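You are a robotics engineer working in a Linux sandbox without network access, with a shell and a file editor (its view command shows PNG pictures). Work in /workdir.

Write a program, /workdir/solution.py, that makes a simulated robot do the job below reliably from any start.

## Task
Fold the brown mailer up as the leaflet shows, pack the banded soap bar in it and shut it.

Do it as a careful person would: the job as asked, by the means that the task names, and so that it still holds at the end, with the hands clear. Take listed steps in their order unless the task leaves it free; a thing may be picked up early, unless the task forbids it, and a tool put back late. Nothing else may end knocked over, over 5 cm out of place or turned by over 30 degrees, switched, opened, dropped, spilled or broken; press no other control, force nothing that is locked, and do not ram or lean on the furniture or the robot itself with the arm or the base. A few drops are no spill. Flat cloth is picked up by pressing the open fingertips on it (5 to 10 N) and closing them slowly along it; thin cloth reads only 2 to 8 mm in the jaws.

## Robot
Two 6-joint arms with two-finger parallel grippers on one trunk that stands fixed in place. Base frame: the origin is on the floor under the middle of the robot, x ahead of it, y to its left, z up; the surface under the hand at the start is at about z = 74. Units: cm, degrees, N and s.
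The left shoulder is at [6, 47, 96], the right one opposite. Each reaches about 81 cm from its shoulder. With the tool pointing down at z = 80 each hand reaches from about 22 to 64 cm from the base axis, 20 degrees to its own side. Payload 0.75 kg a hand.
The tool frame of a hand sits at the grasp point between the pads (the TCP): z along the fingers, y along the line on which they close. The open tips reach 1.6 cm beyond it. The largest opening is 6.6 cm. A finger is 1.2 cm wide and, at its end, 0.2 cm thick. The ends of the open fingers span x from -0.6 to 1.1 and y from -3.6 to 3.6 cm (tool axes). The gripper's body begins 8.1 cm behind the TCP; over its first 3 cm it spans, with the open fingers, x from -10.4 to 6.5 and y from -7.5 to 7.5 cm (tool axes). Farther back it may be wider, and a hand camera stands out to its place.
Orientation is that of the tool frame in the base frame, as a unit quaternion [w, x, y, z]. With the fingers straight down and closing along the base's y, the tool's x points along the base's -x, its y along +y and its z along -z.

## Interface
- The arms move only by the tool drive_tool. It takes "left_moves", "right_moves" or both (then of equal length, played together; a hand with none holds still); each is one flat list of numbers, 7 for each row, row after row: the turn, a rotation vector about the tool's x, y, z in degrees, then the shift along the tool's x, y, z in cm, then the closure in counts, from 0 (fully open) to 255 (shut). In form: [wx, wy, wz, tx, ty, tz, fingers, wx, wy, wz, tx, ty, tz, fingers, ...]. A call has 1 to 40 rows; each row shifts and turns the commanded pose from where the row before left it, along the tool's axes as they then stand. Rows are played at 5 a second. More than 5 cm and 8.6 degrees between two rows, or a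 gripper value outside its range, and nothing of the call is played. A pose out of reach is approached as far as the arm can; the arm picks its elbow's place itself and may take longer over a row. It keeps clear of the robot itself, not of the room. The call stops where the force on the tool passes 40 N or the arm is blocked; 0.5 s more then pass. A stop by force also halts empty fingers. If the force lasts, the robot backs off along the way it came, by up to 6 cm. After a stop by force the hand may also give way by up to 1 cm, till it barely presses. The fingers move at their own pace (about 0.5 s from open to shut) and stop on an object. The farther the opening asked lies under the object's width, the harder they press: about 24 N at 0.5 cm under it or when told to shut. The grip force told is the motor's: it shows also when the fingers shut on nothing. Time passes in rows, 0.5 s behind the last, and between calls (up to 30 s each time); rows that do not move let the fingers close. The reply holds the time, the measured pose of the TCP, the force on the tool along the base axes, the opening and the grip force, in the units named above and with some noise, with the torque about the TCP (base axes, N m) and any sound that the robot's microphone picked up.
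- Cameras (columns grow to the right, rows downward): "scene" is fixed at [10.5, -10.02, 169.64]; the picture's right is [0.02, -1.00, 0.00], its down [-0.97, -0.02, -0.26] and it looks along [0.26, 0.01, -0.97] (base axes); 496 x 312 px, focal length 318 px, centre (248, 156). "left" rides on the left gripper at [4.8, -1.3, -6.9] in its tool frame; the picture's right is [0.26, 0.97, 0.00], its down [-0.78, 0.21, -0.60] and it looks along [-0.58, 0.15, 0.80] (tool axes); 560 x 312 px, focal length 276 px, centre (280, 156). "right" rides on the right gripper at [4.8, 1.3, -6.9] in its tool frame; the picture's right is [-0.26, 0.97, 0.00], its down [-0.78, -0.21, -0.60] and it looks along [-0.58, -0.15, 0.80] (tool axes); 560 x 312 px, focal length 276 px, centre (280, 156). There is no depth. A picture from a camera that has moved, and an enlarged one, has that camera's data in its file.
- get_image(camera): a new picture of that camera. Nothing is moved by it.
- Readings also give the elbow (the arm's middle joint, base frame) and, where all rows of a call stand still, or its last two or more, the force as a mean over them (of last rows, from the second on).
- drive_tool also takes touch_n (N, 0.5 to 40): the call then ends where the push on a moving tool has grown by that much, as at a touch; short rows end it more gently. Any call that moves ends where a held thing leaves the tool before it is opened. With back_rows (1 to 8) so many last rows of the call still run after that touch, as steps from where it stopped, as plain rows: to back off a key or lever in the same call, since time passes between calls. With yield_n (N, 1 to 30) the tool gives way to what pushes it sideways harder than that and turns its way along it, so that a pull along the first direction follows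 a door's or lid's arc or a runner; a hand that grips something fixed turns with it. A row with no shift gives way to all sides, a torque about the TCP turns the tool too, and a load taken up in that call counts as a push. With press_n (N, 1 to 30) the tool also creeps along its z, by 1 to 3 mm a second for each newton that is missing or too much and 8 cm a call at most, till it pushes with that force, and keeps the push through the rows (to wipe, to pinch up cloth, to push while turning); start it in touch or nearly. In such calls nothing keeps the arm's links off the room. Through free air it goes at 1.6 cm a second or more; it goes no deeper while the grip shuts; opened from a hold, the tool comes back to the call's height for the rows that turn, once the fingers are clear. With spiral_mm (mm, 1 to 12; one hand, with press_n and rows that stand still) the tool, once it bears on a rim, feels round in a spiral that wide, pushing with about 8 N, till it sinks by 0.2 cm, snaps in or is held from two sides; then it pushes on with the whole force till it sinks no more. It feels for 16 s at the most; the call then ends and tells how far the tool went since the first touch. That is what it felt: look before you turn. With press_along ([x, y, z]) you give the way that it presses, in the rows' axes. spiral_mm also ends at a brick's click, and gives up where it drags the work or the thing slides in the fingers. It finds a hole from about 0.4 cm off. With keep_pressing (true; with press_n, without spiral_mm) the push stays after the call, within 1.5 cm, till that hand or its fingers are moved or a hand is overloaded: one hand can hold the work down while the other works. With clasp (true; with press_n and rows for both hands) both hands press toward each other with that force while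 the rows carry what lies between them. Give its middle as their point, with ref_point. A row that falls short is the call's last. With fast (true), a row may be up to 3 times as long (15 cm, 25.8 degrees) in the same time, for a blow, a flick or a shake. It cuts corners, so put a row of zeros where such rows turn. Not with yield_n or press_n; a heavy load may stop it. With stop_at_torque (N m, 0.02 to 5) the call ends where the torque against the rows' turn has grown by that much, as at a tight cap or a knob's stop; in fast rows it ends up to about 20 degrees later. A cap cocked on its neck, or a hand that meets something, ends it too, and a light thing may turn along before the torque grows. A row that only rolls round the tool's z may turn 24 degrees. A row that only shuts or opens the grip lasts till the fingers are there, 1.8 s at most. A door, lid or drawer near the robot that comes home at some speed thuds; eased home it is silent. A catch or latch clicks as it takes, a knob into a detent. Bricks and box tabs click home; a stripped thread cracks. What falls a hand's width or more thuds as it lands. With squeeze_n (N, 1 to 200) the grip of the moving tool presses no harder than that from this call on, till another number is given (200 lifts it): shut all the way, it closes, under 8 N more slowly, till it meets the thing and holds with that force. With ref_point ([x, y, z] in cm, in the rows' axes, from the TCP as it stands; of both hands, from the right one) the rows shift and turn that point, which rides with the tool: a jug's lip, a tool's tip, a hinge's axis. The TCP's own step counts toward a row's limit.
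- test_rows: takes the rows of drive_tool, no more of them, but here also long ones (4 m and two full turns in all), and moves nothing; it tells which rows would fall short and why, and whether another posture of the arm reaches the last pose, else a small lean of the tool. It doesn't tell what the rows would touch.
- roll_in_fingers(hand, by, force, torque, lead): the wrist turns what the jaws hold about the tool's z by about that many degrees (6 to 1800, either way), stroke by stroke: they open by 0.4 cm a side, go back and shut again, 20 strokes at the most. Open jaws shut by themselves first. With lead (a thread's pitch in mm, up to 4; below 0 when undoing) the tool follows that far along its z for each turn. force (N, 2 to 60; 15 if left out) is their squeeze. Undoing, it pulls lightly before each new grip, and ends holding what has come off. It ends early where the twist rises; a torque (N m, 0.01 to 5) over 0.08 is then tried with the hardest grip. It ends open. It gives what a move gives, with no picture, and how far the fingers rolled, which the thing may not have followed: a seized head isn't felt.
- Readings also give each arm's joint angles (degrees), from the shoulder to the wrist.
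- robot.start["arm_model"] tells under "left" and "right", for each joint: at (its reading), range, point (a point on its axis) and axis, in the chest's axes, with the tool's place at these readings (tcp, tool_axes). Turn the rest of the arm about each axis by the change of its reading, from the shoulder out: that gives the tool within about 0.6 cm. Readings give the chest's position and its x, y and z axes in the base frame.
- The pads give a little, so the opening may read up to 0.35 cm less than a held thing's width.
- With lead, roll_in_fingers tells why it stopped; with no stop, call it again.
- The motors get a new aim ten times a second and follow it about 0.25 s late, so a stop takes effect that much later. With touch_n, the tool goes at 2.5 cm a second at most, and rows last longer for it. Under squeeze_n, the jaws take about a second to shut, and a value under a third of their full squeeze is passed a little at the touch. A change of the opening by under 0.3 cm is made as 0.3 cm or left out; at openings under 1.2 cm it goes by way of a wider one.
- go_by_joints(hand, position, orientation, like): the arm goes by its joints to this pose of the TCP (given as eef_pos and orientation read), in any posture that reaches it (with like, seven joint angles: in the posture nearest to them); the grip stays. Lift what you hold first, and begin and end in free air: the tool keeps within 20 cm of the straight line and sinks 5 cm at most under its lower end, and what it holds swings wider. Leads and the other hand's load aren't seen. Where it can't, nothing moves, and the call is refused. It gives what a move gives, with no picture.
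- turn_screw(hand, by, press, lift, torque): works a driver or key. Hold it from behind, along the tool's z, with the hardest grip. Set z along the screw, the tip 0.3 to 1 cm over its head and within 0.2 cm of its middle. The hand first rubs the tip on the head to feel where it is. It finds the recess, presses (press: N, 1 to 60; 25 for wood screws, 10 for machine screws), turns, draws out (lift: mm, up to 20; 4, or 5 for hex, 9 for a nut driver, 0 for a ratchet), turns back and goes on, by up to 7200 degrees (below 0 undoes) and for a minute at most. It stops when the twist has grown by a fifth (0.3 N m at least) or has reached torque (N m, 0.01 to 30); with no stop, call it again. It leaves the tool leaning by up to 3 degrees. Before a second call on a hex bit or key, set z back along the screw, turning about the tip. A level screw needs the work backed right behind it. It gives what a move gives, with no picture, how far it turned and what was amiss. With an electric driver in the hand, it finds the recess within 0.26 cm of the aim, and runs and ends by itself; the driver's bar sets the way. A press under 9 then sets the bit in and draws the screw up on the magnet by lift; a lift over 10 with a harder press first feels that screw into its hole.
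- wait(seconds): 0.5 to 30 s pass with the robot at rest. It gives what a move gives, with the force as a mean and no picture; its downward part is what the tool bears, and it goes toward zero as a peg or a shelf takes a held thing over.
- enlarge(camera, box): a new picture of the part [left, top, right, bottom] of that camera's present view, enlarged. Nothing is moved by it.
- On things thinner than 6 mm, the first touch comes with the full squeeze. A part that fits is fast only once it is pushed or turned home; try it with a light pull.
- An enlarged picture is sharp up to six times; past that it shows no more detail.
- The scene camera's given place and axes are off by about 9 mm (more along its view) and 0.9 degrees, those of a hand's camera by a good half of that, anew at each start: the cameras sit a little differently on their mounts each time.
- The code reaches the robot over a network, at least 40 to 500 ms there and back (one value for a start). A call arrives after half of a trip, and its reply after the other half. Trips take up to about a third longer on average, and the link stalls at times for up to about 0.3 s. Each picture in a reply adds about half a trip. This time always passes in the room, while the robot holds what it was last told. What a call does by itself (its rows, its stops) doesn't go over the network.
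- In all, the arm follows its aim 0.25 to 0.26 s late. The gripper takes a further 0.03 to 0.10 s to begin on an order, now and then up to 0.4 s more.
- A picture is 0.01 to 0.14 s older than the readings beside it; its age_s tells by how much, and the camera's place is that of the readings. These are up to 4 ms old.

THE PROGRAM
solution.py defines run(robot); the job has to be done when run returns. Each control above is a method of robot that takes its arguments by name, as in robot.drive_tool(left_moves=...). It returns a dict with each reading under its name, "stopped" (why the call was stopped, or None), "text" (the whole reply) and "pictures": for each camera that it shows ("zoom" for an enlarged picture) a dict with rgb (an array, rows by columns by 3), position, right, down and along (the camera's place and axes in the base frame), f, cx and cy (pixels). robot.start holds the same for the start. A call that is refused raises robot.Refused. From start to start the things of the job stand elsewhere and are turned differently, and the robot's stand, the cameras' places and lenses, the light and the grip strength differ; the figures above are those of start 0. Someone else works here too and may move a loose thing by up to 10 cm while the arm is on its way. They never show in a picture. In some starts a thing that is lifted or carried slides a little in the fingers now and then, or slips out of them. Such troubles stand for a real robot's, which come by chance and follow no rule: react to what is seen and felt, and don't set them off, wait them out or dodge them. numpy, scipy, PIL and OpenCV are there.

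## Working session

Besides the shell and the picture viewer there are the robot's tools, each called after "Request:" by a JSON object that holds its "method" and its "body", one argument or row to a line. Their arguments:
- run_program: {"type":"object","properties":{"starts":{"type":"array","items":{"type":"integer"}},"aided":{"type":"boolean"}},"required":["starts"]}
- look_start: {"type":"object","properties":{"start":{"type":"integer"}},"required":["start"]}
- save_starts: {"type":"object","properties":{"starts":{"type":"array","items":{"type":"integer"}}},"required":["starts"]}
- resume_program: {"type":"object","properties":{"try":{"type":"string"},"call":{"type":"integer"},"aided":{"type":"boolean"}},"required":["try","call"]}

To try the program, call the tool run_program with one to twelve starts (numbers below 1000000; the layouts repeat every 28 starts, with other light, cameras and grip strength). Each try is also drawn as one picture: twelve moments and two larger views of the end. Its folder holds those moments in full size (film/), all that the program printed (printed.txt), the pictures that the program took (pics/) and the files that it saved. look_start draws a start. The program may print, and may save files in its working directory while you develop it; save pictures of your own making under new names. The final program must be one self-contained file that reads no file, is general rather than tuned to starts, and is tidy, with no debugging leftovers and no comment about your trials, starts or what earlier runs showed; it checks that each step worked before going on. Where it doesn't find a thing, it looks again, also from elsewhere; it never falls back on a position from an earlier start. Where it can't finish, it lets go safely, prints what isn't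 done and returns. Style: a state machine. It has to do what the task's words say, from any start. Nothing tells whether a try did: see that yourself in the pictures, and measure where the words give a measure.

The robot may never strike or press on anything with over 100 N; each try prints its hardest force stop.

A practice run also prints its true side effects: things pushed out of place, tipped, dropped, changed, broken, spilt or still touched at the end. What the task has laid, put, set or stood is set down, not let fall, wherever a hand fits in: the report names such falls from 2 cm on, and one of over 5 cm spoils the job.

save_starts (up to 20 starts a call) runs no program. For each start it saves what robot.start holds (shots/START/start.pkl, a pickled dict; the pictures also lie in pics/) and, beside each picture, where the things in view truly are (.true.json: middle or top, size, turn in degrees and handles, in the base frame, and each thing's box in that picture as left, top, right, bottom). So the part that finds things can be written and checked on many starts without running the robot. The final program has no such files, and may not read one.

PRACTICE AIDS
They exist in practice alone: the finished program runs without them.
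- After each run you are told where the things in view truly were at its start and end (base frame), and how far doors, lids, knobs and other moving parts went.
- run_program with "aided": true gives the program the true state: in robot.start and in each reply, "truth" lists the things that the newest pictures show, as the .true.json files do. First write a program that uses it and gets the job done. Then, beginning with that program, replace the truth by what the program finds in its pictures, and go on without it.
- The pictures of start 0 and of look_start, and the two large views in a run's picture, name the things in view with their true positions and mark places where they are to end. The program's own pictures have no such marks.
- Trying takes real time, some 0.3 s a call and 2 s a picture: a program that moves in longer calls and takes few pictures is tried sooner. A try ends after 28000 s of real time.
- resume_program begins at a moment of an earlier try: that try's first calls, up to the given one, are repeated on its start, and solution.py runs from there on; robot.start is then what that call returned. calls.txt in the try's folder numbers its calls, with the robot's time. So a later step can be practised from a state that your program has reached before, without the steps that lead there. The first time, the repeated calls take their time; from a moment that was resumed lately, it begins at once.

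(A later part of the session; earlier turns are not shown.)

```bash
        self.together(name, [aim(95, 55, 10, 3), aim(92, 80, 6, 3), aim(91, 100, 3, 3), aim(90, 120, 0, 3), aim(90, 140, 0, 3)], step=0.8)

    def latch_side(self, name):
        """Squeeze the wall flat, lifting the tab over the floor, then draw the tab down till it clicks into its slot."""
        box, hands, arm = self.box, self.hands, self.hands[name]
        squeeze = Aim(box.point(-1.1, 8.5 * SIDE[name], 2.6), box.axes(lean(8, 0), (1, 0, 0)), SHUT)
        hands.clicks = 0
        for _ in range(4):
            hands.move({name: squeeze.but(-0.4 * UP, grip=closure(2.0))}, step=0.4, free=False, squeeze_n=200)
            hands.move({name: squeeze}, free=False, dwell=5)
            self.note("squeezed", name)  #DEV
            if arm.gap > 1.1:
                hands.move({name: squeeze.but(0.3 * UP, push=5 * UP)}, step=0.3, free=False, dwell=3)
                hands.move({name: squeeze}, step=0.3, free=False)
                self.note("lifted", name)  #DEV
            hands.move({name: squeeze}, free=False, dwell=3, squeeze_n=11)
            for depth in (0.8, 1.4):
                if arm.gap < 1.3 and not hands.clicks:
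                    hands.move({name: squeeze.but(-depth * UP, push=-12 * depth * UP)}, step=0.3, free=False, dwell=2)
            hands.move({name: Aim(arm.where(TIP), squeeze.R, SHUT)}, free=False, squeeze_n=200)
            self.note("latched", name)  #DEV
            if hands.clicks:
                box.folds.update(side_folds(name, *LOCKED), front=89, back=89)
                return
        raise Trouble(f"the {name} tab did not click")

    def fold_side(self, name):
        box, other = self.box, OTHER[name]
        if box.locked(f"{name} outer"):
            return
        pinch = self.pinch_front(other, 3.0 * SIDE[other], 26, -1)
        self.hands.move({other: pinch.but(push=(0, 0, -14))}, free=False)
        if not box.locked(f"{other} outer"):
            self.right_back_wall(name)
        if box.folds[f"{name} outer"] < 25:
            self.raise_side(name, pinch)
        self.roll_side(name)
        self.latch_side(name)
        self.let_go(other, back=8)
        if name == "left":
            self.slide(name, TURNED)
        self.let_go(name, gap=4.0, back=8)

    # -- packing

    def open_lid(self):
        """Push the lid back, so that it stays out of the way."""
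        box, hands, peak = self.box, self.hands, -80

        def aim(angle, force=0.0):
            R = self.held("right", np.interp(-angle, (0, 60), (55, 45)), 5, 0)
            return self.poke("lid", {"lid": angle}, (19.6, -3.5), R, force, face=-1)
        pinch = self.pinch_front("left", 3.0, 26, -1)
        if (np.abs(box.place - PACKING) > (0.5, 0.5, 2.0)).any():
            self.slide("left", PACKING)
            box, pinch = self.box, hands["left"].aim
        hands.move({"left": pinch.but(push=(0, 0, -14))}, free=False)
        before = aim(20)
        hands.travel({"right": before.but(-8 * before.R[:, 2])})
        hands.move({"right": before})
        self.together("right", [aim(a, 1.5) for a in np.linspace(0, peak, 7)], step=1.2)
        self.robot.wait(seconds=3)
        self.note("opened", "right")  #DEV
        self.together("right", [aim(a) for a in np.linspace(peak + 10, -15, 4)], step=2.5)
        box.folds["lid"] = spring_back(peak)
        self.withdraw("right")
        self.let_go("left", back=8)

    def sight_soap(self):
        """Find the soap bar from afar, then look at it closely from above."""
        hands, eyes = self.hands, self.eyes
        soap = find_soap([eyes.scene_view(vec(38, -18, TABLE), 26)]) or find_soap(self.views[:1])
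        places = [soap.centre] if soap else []
        for target in places + [vec(x, y, TABLE) for x, y in ((32, -27), (46, -27), (46, -15), (28, -15))]:
            for _ in range(3):
                hands.travel({"right": eyes.stance("right", (8, 45, 0), target + 2 * UP, 27)})
                soap = find_soap([eyes.hand_view("right")])
                self.say("   soap", soap, self.soap())  #DEV
                if not soap:
                    break
                if soap.miss < 0.25 and np.linalg.norm(soap.centre - target) < 3:
                    return soap
                target = soap.centre
        raise Trouble("the soap bar is not in sight")

    def take_soap(self, soap):
        hands = self.hands
        take = Aim(soap.centre + 1.1 * UP, rz(soap.yaw) @ DOWN, OPEN)
        hands.travel({"right": take.but(11 * UP)})
        hands.move({"right": take.but(6 * UP)})
        hands.settle("right")
        near = find_soap([self.eyes.hand_view("right")])
        self.say("   near", near)  #DEV
        if not near or np.linalg.norm(near.centre - soap.centre) > 2.5:
            raise Trouble("the soap bar has been moved")
        hands.move({"right": take.but(2.5 * UP)}, step=1.0)
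        hands.settle("right")
        hands.move({"right": take}, step=0.8)
        hands.move({"right": take.but(grip=SHUT)}, free=False, dwell=6, squeeze_n=14)
        self.check_soap(soap)
        hands.move({"right": take.but(10 * UP, grip=SHUT)}, step=1.5, free=False)
        self.check_soap(soap)

    def check_soap(self, soap):
        self.say("   gap", self.hands["right"].gap)  #DEV
        if abs(self.hands["right"].gap - soap.width) > 0.5:
            raise Trouble("the soap bar is not between the fingers")

    def pack_soap(self):
        """Carry the soap bar in over the side wall, in front of the lid's wing, and set it down on the floor."""
        box, hands = self.box, self.hands
        if soap_inside(box, self.views):
            return
        soap = self.sight_soap()
        self.take_soap(soap)
        put = Aim(box.point(0, 0, CARD + 1.1), rz(box.yaw + 90) @ DOWN, SHUT)
        hands.travel({"right": put.but(box.way(-1, -22, 8.5))})
        self.check_soap(soap)
        hands.move({"right": [put.but(box.way(-1, -5, 8.0)), put.but(6.5 * UP)]}, step=1.5)
        hands.settle("right")
        self.check_soap(soap)
        hands.move({"right": put.but(0.8 * UP)}, step=0.8)
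        hands.move({"right": put.but(push=(0, 0, -4))}, step=0.3, free=False)
        self.note("down", "right")  #DEV
        hands.move({"right": put.but(grip=closure(5.7))}, free=False, dwell=3, squeeze_n=200)
        hands.move({"right": [put.but(6.5 * UP, grip=None), put.but(box.way(-1, -22, 9), grip=None)]}, step=1.5)

    # -- the lid

    def flap_grip(self, name, panel, angle, grip=SHUT):
        """Aim of a hand that holds the tuck flap or a wing by its faces."""
        s, folds = SIDE[name], {panel: angle}
        spot, slant, camera = ((23.0, 3.8 * s), 60, 1) if panel == "tuck" else ((14.8, 9.7 * s), 63, -1)
        axes = self.box.frame(panel, folds)[0]
        R = tool_axes(axes @ vec(-cos(slant), -s * sin(slant), 0), axes @ vec(camera, 0, 0))
        return self.on(panel, folds, (*spot, CARD / 2), R, grip)

    def take_flap(self, name, panel):
        angle = self.box.folds[panel]
        self.approach({name: self.flap_grip(name, panel, angle, closure(5.0))}, near=0.0)
        self.shut_on_card(name, self.flap_grip(name, panel, angle))

    def twist(self, name, panel, peak):
        """Take a flap, turn it about its crease, ease it back and let go."""
        box, hands, rest = self.box, self.hands, spring_back(peak) - 2
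        self.take_flap(name, panel)
        hands.move({name: [self.flap_grip(name, panel, a) for a in np.linspace(box.folds[panel], peak, 12)]}, step=1.2, free=False)
        self.robot.wait(seconds=3)
        self.note("twisted", name)  #DEV
        hands.move({name: [self.flap_grip(name, panel, a) for a in np.linspace(peak, rest, 5)]}, step=2.0, free=False)
        box.folds[panel] = rest
        self.let_go(name)

    def crimp(self, name):
        """Push a half-folded wing over with one finger, squeeze it onto the lid and let it spring back."""
        box, hands, s, panel = self.box, self.hands, SIDE[name], f"{name} wing"
        lid, lever = box.frame("lid")[0], 3.1
        R = tool_axes(lid @ vec(-sin(18), -s * cos(18), 0), -lid[:, 0])
        finger = int(np.sign(R[:, 1] @ lid[:, 2]))

        def aim(angle, force=0.0):
            gap = lever * sin(max(angle, 90)) + np.interp(angle, (95, 115), (1.5, 0.5))
            return self.poke(panel, {panel: angle}, (15.2, s * (7.72 + lever)), R, 0, gap, finger).but(push=-force * s * lid[:, 1])

        def jaws(gap):
            return self.on("lid", {}, (15.2, s * (7.72 - lever), gap / 2), R, closure(gap))
        begin = min(box.folds[panel], 60)
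        self.approach({name: aim(begin - 25)}, back=2.5, near=0.0)
        hands.move({name: [aim(a, 4) for a in np.linspace(begin, 130, 7)]}, step=0.8, free=False)
        hands.move({name: [aim(150, 2), jaws(1.1)]}, step=0.8, free=False)
        self.robot.wait(seconds=3)
        self.note("crimped", name)  #DEV
        hands.move({name: [jaws(4.5), jaws(FULL_GAP).but(-0.5 * lid[:, 2])]}, step=0.5, free=False)
        box.folds[panel] = 94
        self.withdraw(name, back=7, up=0)

    def fold_tuck(self):
        """The tuck flap stays short of square, so that it springs against the front wall and keeps the lid shut."""
        self.take_flap("left", "left wing")
        self.twist("right", "tuck", 120)
        self.let_go("left")

    def fold_wing(self, name):
        box, other, panel = self.box, OTHER[name], f"{name} wing"
        self.take_flap(other, f"{other} wing")
        if box.folds[panel] < 45:
            self.twist(name, panel, 100)
        self.crimp(name)
        self.let_go(other, back=7)

    def lower_lid(self):
        """Push the lid over from behind, so that it comes to rest leaning forward."""
        box, hands = self.box, self.hands

        def aim(lid, force=0.0):
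            R = self.held("right", np.interp(lid, (-40, 50), (55, 40)), np.interp(lid, (-40, 50), (108, 100)), 0)
            return self.poke("lid", {"lid": lid}, (18.8, -3.0), R, force)
        begin = box.folds["lid"]
        self.approach({"right": aim(begin - 12)}, back=4.0, near=0.0)
        hands.move({"right": [aim(a, 1.2) for a in np.linspace(begin, 60, 9)]}, step=1.2, free=False)
        self.robot.wait(seconds=2)
        self.note("lowered", "right")  #DEV
        hands.move({"right": [aim(a) for a in (45, 30, 12)]}, step=1.5, free=False)
        box.folds["lid"] = 24
        hands.move({"right": aim(12).but(6 * UP)})

    def astride(self, lid, tuck=None, front=3.2, force=0.0, drive=0.0, tilt=0.0):
        """Aim of the right hand with one fingertip on the lid and the other on the tuck flap, or open if `tuck` is None."""
        box, folds = self.box, {"lid": lid, "tuck": tuck or 180 - lid}
        rear, sideways = box.point(17.9, 1.5, 0, "lid", folds), box.way(0, 1, 0)
        across = rear - box.point(20.6 + front, 1.5, 0, "tuck", folds) if tuck else FULL_GAP * box.way(cos(tilt), 0, sin(tilt))
        gap, R = np.linalg.norm(across), tool_axes(cos(20) * cross(sideways, unit(across)) + sin(20) * sideways, -sideways)
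        return Aim(rear, R, closure(gap), at=finger_tip(int(np.sign(R[:, 1] @ across)), gap) - (0.5, 0, 0),
                   push=force * box.frame("lid", folds)[0][:, 2] + box.way(drive, 0, 0))

    def shut_lid(self):
        """Pinch the tuck flap in while the lid comes down, till it is behind the front wall; then press the lid home."""
        box, hands = self.box, self.hands
        R = self.held("left", 57, 90, 0)
        self.hold("left", Aim(box.point(-3.6, 8.3, 5.9), R, SHUT, at=TIP + (0, -0.2 * np.sign(R[2, 1]), 0)), 16)
        if box.folds["lid"] < 15:
            self.lower_lid()
        lid, tuck = min(box.folds["lid"] + 5, 42), box.folds["tuck"]
        self.approach({"right": self.astride(lid, tuck)}, back=3.0)
        hands.move({"right": [self.astride(lid, tuck), self.astride(42, tuck + 6, force=2)]}, step=0.5, free=False)
        way = np.linspace((44, tuck + 14, 1.0), (54, 113, 3.4), 5)
        hands.move({"right": [self.astride(a, t, force=2, drive=drive) for a, t, drive in way]}, step=0.5, free=False, dwell=2)
        self.note("tucked", "right")  #DEV
        way = (58, 3.2), (63, 3.0), (68, 2.5), (72, 2.0)
        hands.move({"right": [self.astride(a, 113, front, force=2, drive=3) for a, front in way]}, step=0.5, free=False)
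        hands.move({"right": self.astride(74, force=3)}, step=0.5, free=False)
        self.withdraw("left")
        self.note("74", "right")  #DEV
        hands.move({"right": [self.astride(80, force=4), self.astride(90, force=5, tilt=-5), self.astride(90, force=16, tilt=-5)]}, step=0.5, free=False)
        self.robot.wait(seconds=3)
        self.note("pressed", "right")  #DEV
        box.folds.update(lid=91, tuck=88)
        self.withdraw("right")
        self.robot.wait(seconds=5)


# ---------------------------------------------------------------- the state machine

State = namedtuple("State", "task place act parts done")
EAR_IN = 45
TRIES = 4


def folded(**ranges):
    """Test that these panels' folds lie within their ranges."""
    return lambda job: all(low <= job.box.folds[panel.replace("_", " ")] <= high for panel, (low, high) in ranges.items())


def ears_state(side):
    ears = [f"{side} front ear", f"{side} back ear"]
    return State(f"fold the {side} ears in", FOLDING, lambda job: job.fold_ears(side), ["front", "back", *ears],
                 folded(**dict.fromkeys(ears, (EAR_IN, 130))))


def side_state(side, place):
    return State(f"roll the {side} wall in", place, lambda job: job.fold_side(side), ["front", "back", side],
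                 lambda job: job.box.locked(f"{side} outer"))


def wing_state(side):
    return State(f"fold the {side} wing", PACKING, lambda job: job.fold_wing(side), ["lid", f"{side} wing"],
                 folded(**{f"{side} wing": (82, 120)}))


STATES = [
    State("find the flat mailer", None, Job.survey, [], lambda job: True),
    State("raise the front wall", FOLDING, Job.raise_front, ["front"], folded(front=(62, 110))),
    State("raise the back wall", FOLDING, Job.raise_back, ["front", "back", "lid"], folded(back=(60, 110))),
    State("crease the back wall", FOLDING, Job.crease_back, ["back", "lid", "left back ear", "right back ear"], folded(back=(78, 110))),
    ears_state("left"),
    ears_state("right"),
    side_state("left", FOLDING),
    side_state("right", TURNED),
    State("open the lid wide", None, Job.open_lid, ["lid"], folded(lid=(-60, -33))),
    State("pack the soap bar", PACKING, Job.pack_soap, ["lid"], lambda job: soap_inside(job.box, job.views)),
    State("fold the tuck flap", PACKING, Job.fold_tuck, ["lid", "tuck"], folded(tuck=(52, 90))),
    wing_state("right"),
    wing_state("left"),
    State("shut the lid", PACKING, Job.shut_lid, ["lid", "tuck"], folded(lid=(85, 100), tuck=(80, 110))),
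]


def attempt(job, state):
    """One go at a state: put the mailer in place, act, look; tells whether the state's work is seen done."""
    try:
        if state.place is not None:
            job.bring_to(state.place)
        state.act(job)
        job.look(*state.parts)
        return state.done(job)
    except Trouble as trouble:
        print(f"{state.task}: {trouble}")
        job.say("TROUBLE", state.task, trouble)  #DEV
        job.note("trouble", force=True)  #DEV
        job.back_off()
        if job.box:
            job.look(*state.parts)
        return False


def run(robot):
    job, index, tries = Job(robot), 0, 0
    try:
        while index < len(STATES) and tries < TRIES:
            index, tries = (index + 1, 0) if attempt(job, STATES[index]) else (index, tries + 1)
    except (Lost, Trouble, robot.Refused) as trouble:
        print(trouble)
    if index < len(STATES):
        print("not done:", ", ".join(state.task for state in STATES[index:]))
    else:
        print("the soap bar is packed and the mailer is shut")
E
python3 - <<'E'
s=open('/workdir/dev/core.py').read()
s=s.replace('''    """A step did not come out as it should."""
''','''    """A step did not come out as it should; it may be tried again."""


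class Lost(Exception):
    """The job cannot go on."""
''')
s=s.replace("        self.heard = []\n","        self.clicks = 0\n").replace('''self.heard += ["click"] * ("click" in reply.get("heard", ""))''','''self.clicks += "click" in reply.get("heard", "")''')
s=s.replace('''                for name in commands:
                    self._restart(self[name])
''','''                for name in commands:
                    self[name].rest()
                    self[name].command = self[name].chain(self[name].q)[:2]
''')
i=s.index("    @staticmethod\n    def _restart"); j=s.index("    def agree(self)")
s=s[:i]+s[j:]
s=s.replace('''    def chain(self, q):''','''    def rest(self):
        """Take the place where the hand is for its aim."""
        self.goal, self.aim = self.q.copy(), Aim(*self.pose(), self.aim.grip, at=(0, 0, 0))

    def chain(self, q):''')
s=s.replace('''        self.offsets, self.shift = offsets, shift
        self.aim = Aim(*self.pose(self.goal), self.aim.grip, at=(0, 0, 0))
''','''        self.offsets, self.shift = offsets, shift
        self.rest()
''')
s=s.replace('''        self.force = vec(*reply[self.name + "_ft_force"])
''','''        self.force = vec(*reply[self.name + "_ft_force"])  #DEV
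''')
open('/workdir/dev/core.py','w').write(s)
E
cat > dev/dbg.py <<'E'

# ---------------------------------------------------------------- development aids
import pickle, time, base64, zlib, traceback
from PIL import Image
np.set_printoptions(precision=2,suppress=True,linewidth=200,legacy='1.25')
NAMES={'front wall':'front','back wall':'back','lid':'lid','tuck flap':'tuck'}
for _s in HANDS: NAMES.update({f'{_s} outer wall':f'{_s} outer',f'{_s} wall top':f'{_s} top',f'{_s} inner wall':f'{_s} inner',f'{_s} lid wing':f'{_s} wing',f'{_s} front ear':f'{_s} front ear',f'{_s} back ear':f'{_s} back ear'})
def short(k): return k if ' ' not in k else k[0].upper()+''.join(w[0] for w in k.split()[1:])
OUT=open('out.txt','w')
_take0=Hands.take
def _take(h,reply):
    _take0(h,reply); x={k:v for k,v in reply.items() if (not k.startswith(('left','right','chest','text','truth','pictures','clock','stops so')) and v) or 'reach' in k}
    if x: print('   !!',reply['clock'],str(x)[:230],file=OUT,flush=True)
Hands.take=_take
def fl(f):
    lock={s:abs(f.get(f'{s} outer',90)-90)<3 and 76<f.get(f'{s} top',81)<90 and abs(f.get(f'{s} inner',99)-97)<8 for s in HANDS}
    return ' '.join(f'{short(k)}={v:.0f}' for k,v in sorted(f.items()) if abs(v)>2.5 and not(k.split()[0] in HANDS and 'wing' not in k and lock[k.split()[0]] and f.get(k.split()[0]+' top',0)>70))
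_init=View.__init__
def _keep(v,pic,pose): _init(v,pic,pose); v.raw=(pic,pose)
View.__init__=_keep
class Spy:
    def __init__(s,robot): s.r=robot; s.start=robot.start; s.Refused=robot.Refused; s.truth=[]
    def __getattr__(s,k):
        def call(**a):
            r=getattr(s.r,k)(**a); s.truth+=r.get('truth',[]); return r
        return call
class Dev(Job):
    """the job with the truth logged beside it"""
    def __init__(s,robot,state=None):
        robot=Spy(robot); s.n=0; s.things={}; s.frame0=None
        if state:
            s.robot=robot; d=pickle.loads(zlib.decompress(base64.b64decode(state)))
            s.hands=Hands.__new__(Hands); s.hands.robot=robot; s.hands.arms={}; s.hands.clicks=0
            for h,v in d['arms'].items():
                a=Arm.__new__(Arm); a.__dict__.update(v); a.aim=Aim(**v['aim']); s.hands.arms[h]=a
            s.box=Mailer(0,0,0); s.box.__dict__.update(d['box']); s.__dict__.update(d['job']); s.views=[]
            e=s.eyes=Eyes.__new__(Eyes); e.__dict__.update(d['eyes'][0]); e.robot=robot; e.hands=s.hands; e.scene=View.__new__(View); e.scene.__dict__.update(d['eyes'][1]); e.scene.card=np.zeros((312,496))
            return
        Job.__init__(s,robot); robot.truth+=robot.start.get('truth',[])
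    def say(s,*a): print(*a,file=OUT,flush=True)
    def save(s,tag):
        arms={h:{**a.__dict__,'aim':{k:getattr(a.aim,k) for k in('point','R','grip','at','push')}} for h,a in s.hands.arms.items()}
        job={k:v for k,v in s.__dict__.items() if k not in('robot','hands','box','eyes','views')}
        eyes=({k:v for k,v in s.eyes.__dict__.items() if k not in('robot','hands','scene')},{k:getattr(s.eyes.scene,k) for k in('pose','f','middle')})
        s.hands.take(s.robot.wait(seconds=0.5))
        if s.box: open(f'state_{tag}.txt','w').write(f"{s.hands.reply['clock']} "+base64.b64encode(zlib.compress(pickle.dumps(dict(eyes=eyes,arms=arms,box=s.box.__dict__,job=job)))).decode())
    def mine(s,xy,yaw):
        true,est=s.frame0; d=est[2]-true[2]; return vec(*(est[:2]+rz(d)[:2,:2]@(vec(*xy[:2])-true[:2])),yaw+d)
    def fresh(s,last=48):
        T={t['name']:t for t in s.robot.truth[-last:]}; s.things.update({t['name']:t for t in s.robot.truth}); s.robot.truth=[]
        folds={NAMES[k[13:]]:t['now'] for k,t in T.items() if k[13:] in NAMES}; m=T.get('brown mailer'); pl=None
        if m and s.frame0: pl=s.mine(m['centre'],m['yaw']+90); pl[2]=(pl[2]+90)%180-90
        return pl,folds,m and m['tilt']
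    def anchor(s):
        s.fresh(); t=s.things.get('brown mailer')
        if t: true=vec(*t['centre'][:2],(t['yaw']+180)%180-90); s.frame0=(true,s.box.place); s.say('   frame off',s.box.place-true)
    def soap(s):
        s.fresh(); t=s.things.get('banded soap bar')
        return t and s.frame0 and (s.mine(t['centre'],t['yaw']),t['centre'][2],t['tilt'])
    def seen(s,box,fit,parts):
        s.n+=1; pl,folds,tilt=s.fresh()
        pickle.dump(dict(views=[v.raw for v in s.views],expected=(s.box.place,dict(s.box.folds)),parts=parts,seen=(box.place,box.folds),true=(pl,folds)),open(f'look_{s.n:03d}.pkl','wb'))
        err={k:v-folds[k] for k,v in box.folds.items() if k in folds and abs(v-folds[k])>5}
        s.say(f'[{s.n}] look {s.hands.reply["clock"]:.0f}s',box.place.round(1),f'fit {fit:.2f}',fl(box.folds),'| off',None if pl is None else (box.place-pl).round(1),f'TILT {tilt}' if tilt else '',' '.join(f'{short(k)}{v:+.0f}' for k,v in err.items()))
    def note(s,tag,*names,force=False):
        if not s.box: return
        txt=' '.join(f'{n[0]} miss {s.hands[n].miss().round(1)} F {np.round(s.hands[n].force).astype(int)} gap {s.hands[n].gap}' for n in names)
        if QUIET and not force: return s.say('  .',tag,txt)
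        s.n+=1; v=s.eyes.scene_view(s.box.point(3,0,4),15); Image.fromarray(v.raw[0]['rgb']).save(f'v_{s.n:03d}_{tag}.png'); pl,folds,tilt=s.fresh(16)
        s.say(f'  .{s.n}',tag,txt,'|',None if pl is None else (pl-s.box.place).round(1),f'TILT {tilt}' if tilt else '',fl(folds))
def run(robot):
    job,index,tries=Dev(robot,STATE),FIRST,0
    if STATE and index in(9,): job.look('lid')
    try:
        while index<=LAST and tries<TRIES:
            job.say('==',index,STATES[index].task,f'(try {tries})' if tries else '')
            index,tries=(index+1,0) if attempt(job,STATES[index]) else (index,tries+1)
            job.save(f'{index}'+'abcd'[:tries])
    except (Lost,Trouble,robot.Refused) as trouble:
        job.say('END',repr(trouble),traceback.format_exc()[-600:])
    job.say('RESULT',index,f'{job.hands.reply["clock"]:.0f}s')
E
cat > mk.py <<'E'
#!/usr/bin/env python3
"""mk.py final | mk.py [RUN:STATE [LAST]]  -> solution.py   (Q=1: no pictures at notes)"""
import sys,os,glob,py_compile,re
os.chdir('/workdir'); state=None; first=0; last=13
src=''.join(open(f'dev/{f}.py').read() for f in('core','box','see','task'))
if sys.argv[1:]==['final']:
    src=open('dev/head.txt').read()+''.join(l for l in src.splitlines(True) if '#DEV' not in l)
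else:
    if len(sys.argv)>1 and ':' in sys.argv[1]:
        r,st=sys.argv[1].split(':'); d=glob.glob(f'runs/{r}*')[0]; clock,state=open(f'{d}/state_{st}.txt').read().split(); first=int(re.match(r'\d+',st)[0])
        c=min((abs(float(l.split()[1])-float(clock)),int(l.split()[0])) for l in open(f'{d}/calls.txt') if l.split()[3]=='wait')
        print('resume',d,'call',c)
    if len(sys.argv)>2: last=int(sys.argv[2])
    src+=open('dev/dbg.py').read()+f'FIRST,LAST={first},{last}\nSTATE={state!r}\nQUIET={bool(os.environ.get("Q"))}\n'
open('solution.py','w').write(src); py_compile.compile('solution.py')
E
cat > dev/head.txt <<'E'
"""Fold a mailer up from its flat blank, pack the soap bar in it and shut it.

The hands' cameras first look at the flat blank from all round, which tells where the blank lies and how far the arms
are off their readings. A state machine then goes through the leaflet's steps; after each it fits a model of the
mailer to three pictures, and goes on only when the step is seen done. Units: cm, degrees, N.
"""
E
python3 - <<'E'
s=open('/workdir/mock.py').read()
s=s.replace("('core','box','see','task','exp','coll')","('core','box','see','task','coll')")
i=s.index("stages=sys.argv"); j=s.index("STRICT=")
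s=s[:i]+"which=eval(sys.argv[1]); off=vec(*([float(v) for v in sys.argv[2:5]] or [0,0,0]))\n"+s[j:]
s=s.replace("    def look(s,*a,**k): pass\n","    def look(s,*a,**k): s.park()\n    def confirm(s): pass\n    def check_soap(s,soap): pass\n    def shut_on_card(s,name,aim): s.hands.move({name:aim},free=False)\n    def sight_soap(s):\n        s.hands.travel({'right':s.eyes.stance('right',(8,45,0),SO.centre+2*UP,27)}); return SO\n")
s=s.replace("frames=[];","SO=Soap(vec(*eval(__import__('os').environ.get('SOAP','46,-27')),74),eval(__import__('os').environ.get('SYAW','14')),5.1,3,0); find_soap=lambda v:SO; soap_inside=lambda *a:False; Eyes.hand_view=lambda *a:None\nframes=[];")
s=s.replace("    for h in rows: H[h].aim=last[h]","    for h in rows: H[h].aim=last[h]\n    H.clicks+=1")
s=s[:s.index("job.park(*HANDS)")]+'''job.park()
for i,st in enumerate(STATES[1:],1):
    loud[0]=i in which
    if i>max(which): break
    if loud[0]: print(i,st.task)
    try:
        if i==1: job.bring_to(st.place)
        pl=TURNED if st.place is None else st.place
        job.box=Mailer(*(pl+off*loud[0]),job.box.folds); keep=dict(job.box.folds)
        st.act(job)
        job.box.folds.update({k:v for k,v in {1:{},2:dict(front=76),3:dict(lid=4),4:dict(front=68,back=80),5:dict(front=68,back=83),6:dict(lid=4),7:dict(lid=4),8:dict(lid=-43)}.get(i,{}).items()})
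        job.park()
    except Trouble as e:
        import traceback; print('TROUBLE',i,e,[f'{f.name}:{f.lineno-L0}' for f in traceback.extract_tb(e.__traceback__) if f.lineno>L0]); break
print('rows',acc[0])
'''
open('/workdir/mock.py','w').write(s)
E
./mock.py "range(1,14)" | cut -c1-170
```

```text
1 raise the front wall
  together:85<pry_front:258 rl  l.motor/r.finger-1=1.2
  together:85<pry_front:260 rl  l.motor/r.finger-1=1.2
  together:85<sweep_front:278 rl  l.cam/r.finger-1=1.0
2 raise the back wall
  raise_back:315 l  l.dummy/leaflet=1.0
  hold:76<hold_floor:79 r  r.rail/soap=0.7
  together:85<raise_back:326 lr  r.rail/soap=0.7
  together:85<raise_back:327 lr  r.rail/soap=0.7 r.rail/right wing=0.8
  together:85<raise_back:330 lr  r.rail/soap=0.7 r.rail/right wing=0.8
  withdraw:66<raise_back:332 lr  r.rail/soap=0.9
3 crease the back wall
  hold:76<hold_floor:79 r  r.rail/soap=0.7
  crease_back:343 l q3=34..111 
  together:85<crease_back:346 lr  l.finger-1/lid=0.0 r.rail/soap=0.7 r.rail/right wing=0.8
  together:85<crease_back:348 lr  l.finger+1/lid=0.1 l.finger-1/lid=0.1 r.rail/soap=0.7
  together:85<crease_back:352 lr  l.finger-1/back=0.0 r.rail/soap=0.7 r.rail/right wing=0.8
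  crease_back:353 l q3=38..49 
  withdraw:66<crease_back:355 r  r.rail/soap=0.9
4 fold the left ears in
  approach:57<hold:75 r  r.rail/lid=0.8 r.rail/right wing=0.9
  hold:76<hold_floor:79 r  r.rail/lid=0.6 r.rail/right wing=0.7
  approach:57<fold_ear:367 l  l.rail/left wing=1.2
  together:85<fold_ear:368 lr  l.rail/left wing=0.0 l.motor/left wing=0.0 r.rail/lid=0.6 r.rail/right wing=0.7 l.rail/lid=0.7
  together:85<fold_ear:371 lr  l.rail/left wing=0.2 l.motor/left wing=0.3 r.rail/lid=0.6 r.rail/right wing=0.7
  together:85<fold_ear:368 lr  l.cam/left wing=0.1 r.rail/lid=0.6 r.rail/right wing=0.7
  together:85<fold_ear:371 lr  l.cam/left wing=0.1 r.rail/lid=0.6 r.rail/right wing=0.7
  withdraw:66<fold_ears:385 r  r.rail/lid=0.7 r.rail/right wing=0.7
5 fold the right ears in
  approach:57<fold_ear:367 r  r.finger+1/right wing=0.1
  together:85<fold_ear:368 rl  r.dummy/tuck=0.5 r.rail/right wing=0.8 r.dummy/right wing=0.8 r.dummy/lid=0.9
  together:85<fold_ear:371 rl  r.dummy/tuck=1.1 r.dummy/right wing=1.1
6 roll the left wall in
  right_back_wall:395<fold_side:471 l  l.finger+1/left wing=0.2
  together:85<right_back_wall:396 lr  r.rail/lid=0.8 r.rail/right wing=0.9 r.rail/tuck=1.1
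  right_back_wall:398<fold_side:471 l  l.finger-1/tuck=0.1 l.finger-1/left wing=0.1
  together:85<roll_side:438 lr  l.cam/left wing=1.1 l.cam/lid=1.1
  latch_side:446<fold_side:475 l  l.finger-1/left front ear=0.2
  latch_side:447<fold_side:475 l  l.finger+1/left outer=0.2 l.finger+1/left front ear=0.2
  latch_side:453<fold_side:475 l  l.finger+1/left outer=0.2 l.finger+1/left front ear=0.2
  latch_side:457<fold_side:475 l  l.finger+1/left outer=0.2 l.finger+1/left front ear=0.2
  slide:145<fold_side:478 l  l.cam/left wing=0.0 l.motor/left wing=0.2 l.cam/lid=0.5 l.rail/left wing=0.7
  let_go:70<fold_side:479 l  l.finger+1/left outer=0.2 l.finger+1/left front ear=0.2
7 roll the right wall in
  tip_up:107<raise_side:416 l  l.finger+1/left front ear=0.2
  raise_side:418<fold_side:473 l  l.finger+1/left front ear=0.2
  together:85<roll_side:438 rl  r.cam/lid=0.6 r.cam/right wing=0.6 r.cam/tuck=0.7
  latch_side:446<fold_side:475 r  r.finger+1/right front ear=0.2 r.cam/right wing=0.9 r.cam/lid=1.1
  latch_side:447<fold_side:475 r  r.finger-1/right outer=0.2 r.finger-1/right front ear=0.2 r.cam/right wing=1.0 r.cam/lid=1.2
  latch_side:453<fold_side:475 r  r.finger-1/right outer=0.2 r.finger-1/right front ear=0.2 r.cam/right wing=1.0 r.cam/lid=1.2
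  latch_side:457<fold_side:475 r  r.finger-1/right outer=0.2 r.finger-1/right front ear=0.2 r.cam/right wing=1.0 r.cam/lid=1.2
  withdraw:66<let_go:71 l  l.finger-1/left top=0.2 l.finger-1/left inner=0.2
  let_go:70<fold_side:479 r  r.finger-1/right outer=0.2 r.finger-1/right front ear=0.2 r.cam/right wing=1.0 r.cam/lid=1.2
  withdraw:66<let_go:71 r  r.cam/right wing=1.1
8 open the lid wide
  open_lid:497 r  r.finger+1/tuck=0.1 r.finger-1/tuck=0.2
  together:85<open_lid:498 rl  r.finger-1/tuck=0.2 r.finger+1/tuck=0.2
  together:85<open_lid:501 rl  r.finger-1/tuck=0.2 r.finger+1/tuck=0.2
  withdraw:66<let_go:71 l  l.finger-1/left top=0.2 l.finger-1/left inner=0.2
9 pack the soap bar
10 fold the tuck flap
11 fold the right wing
  approach:57<crimp:605 r  r.rail/soap=0.4
  crimp:606<fold_wing:625 r  r.finger-1/lid=0.1 r.rail/soap=0.7
  crimp:607<fold_wing:625 r  r.finger-1/right wing=0.2
  crimp:610<fold_wing:625 r  r.finger-1/right wing=0.2
12 fold the left wing
  twist:584<fold_wing:624 l  l.rail/r.rail=0.0 l.motor/r.rail=1.1
  twist:587<fold_wing:624 l  l.rail/r.rail=0.0 l.motor/r.rail=1.1
  crimp:606<fold_wing:625 l  l.finger+1/lid=0.1
  crimp:607<fold_wing:625 l  l.finger+1/left wing=0.2
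  crimp:610<fold_wing:625 l  l.finger+1/left wing=0.2
13 shut the lid
  hold:76<shut_lid:657 l  l.finger+1/left inner=0.1 l.finger-1/left top=0.1
  approach:57<lower_lid:636 r  r.finger-1/tuck=0.2
  shut_lid:664 r  r.cam/tuck=0.6
  shut_lid:667 r  r.rail/tuck=1.0
  shut_lid:668 r  r.rail/tuck=0.9 r.rail/lid=1.0
  withdraw:66<shut_lid:669 l  l.finger+1/left top=0.2
  shut_lid:671 r  r.motor/tuck=0.0 r.rail/tuck=0.0 r.rail/lid=0.0 r.cam/tuck=0.9
rows 2220
```

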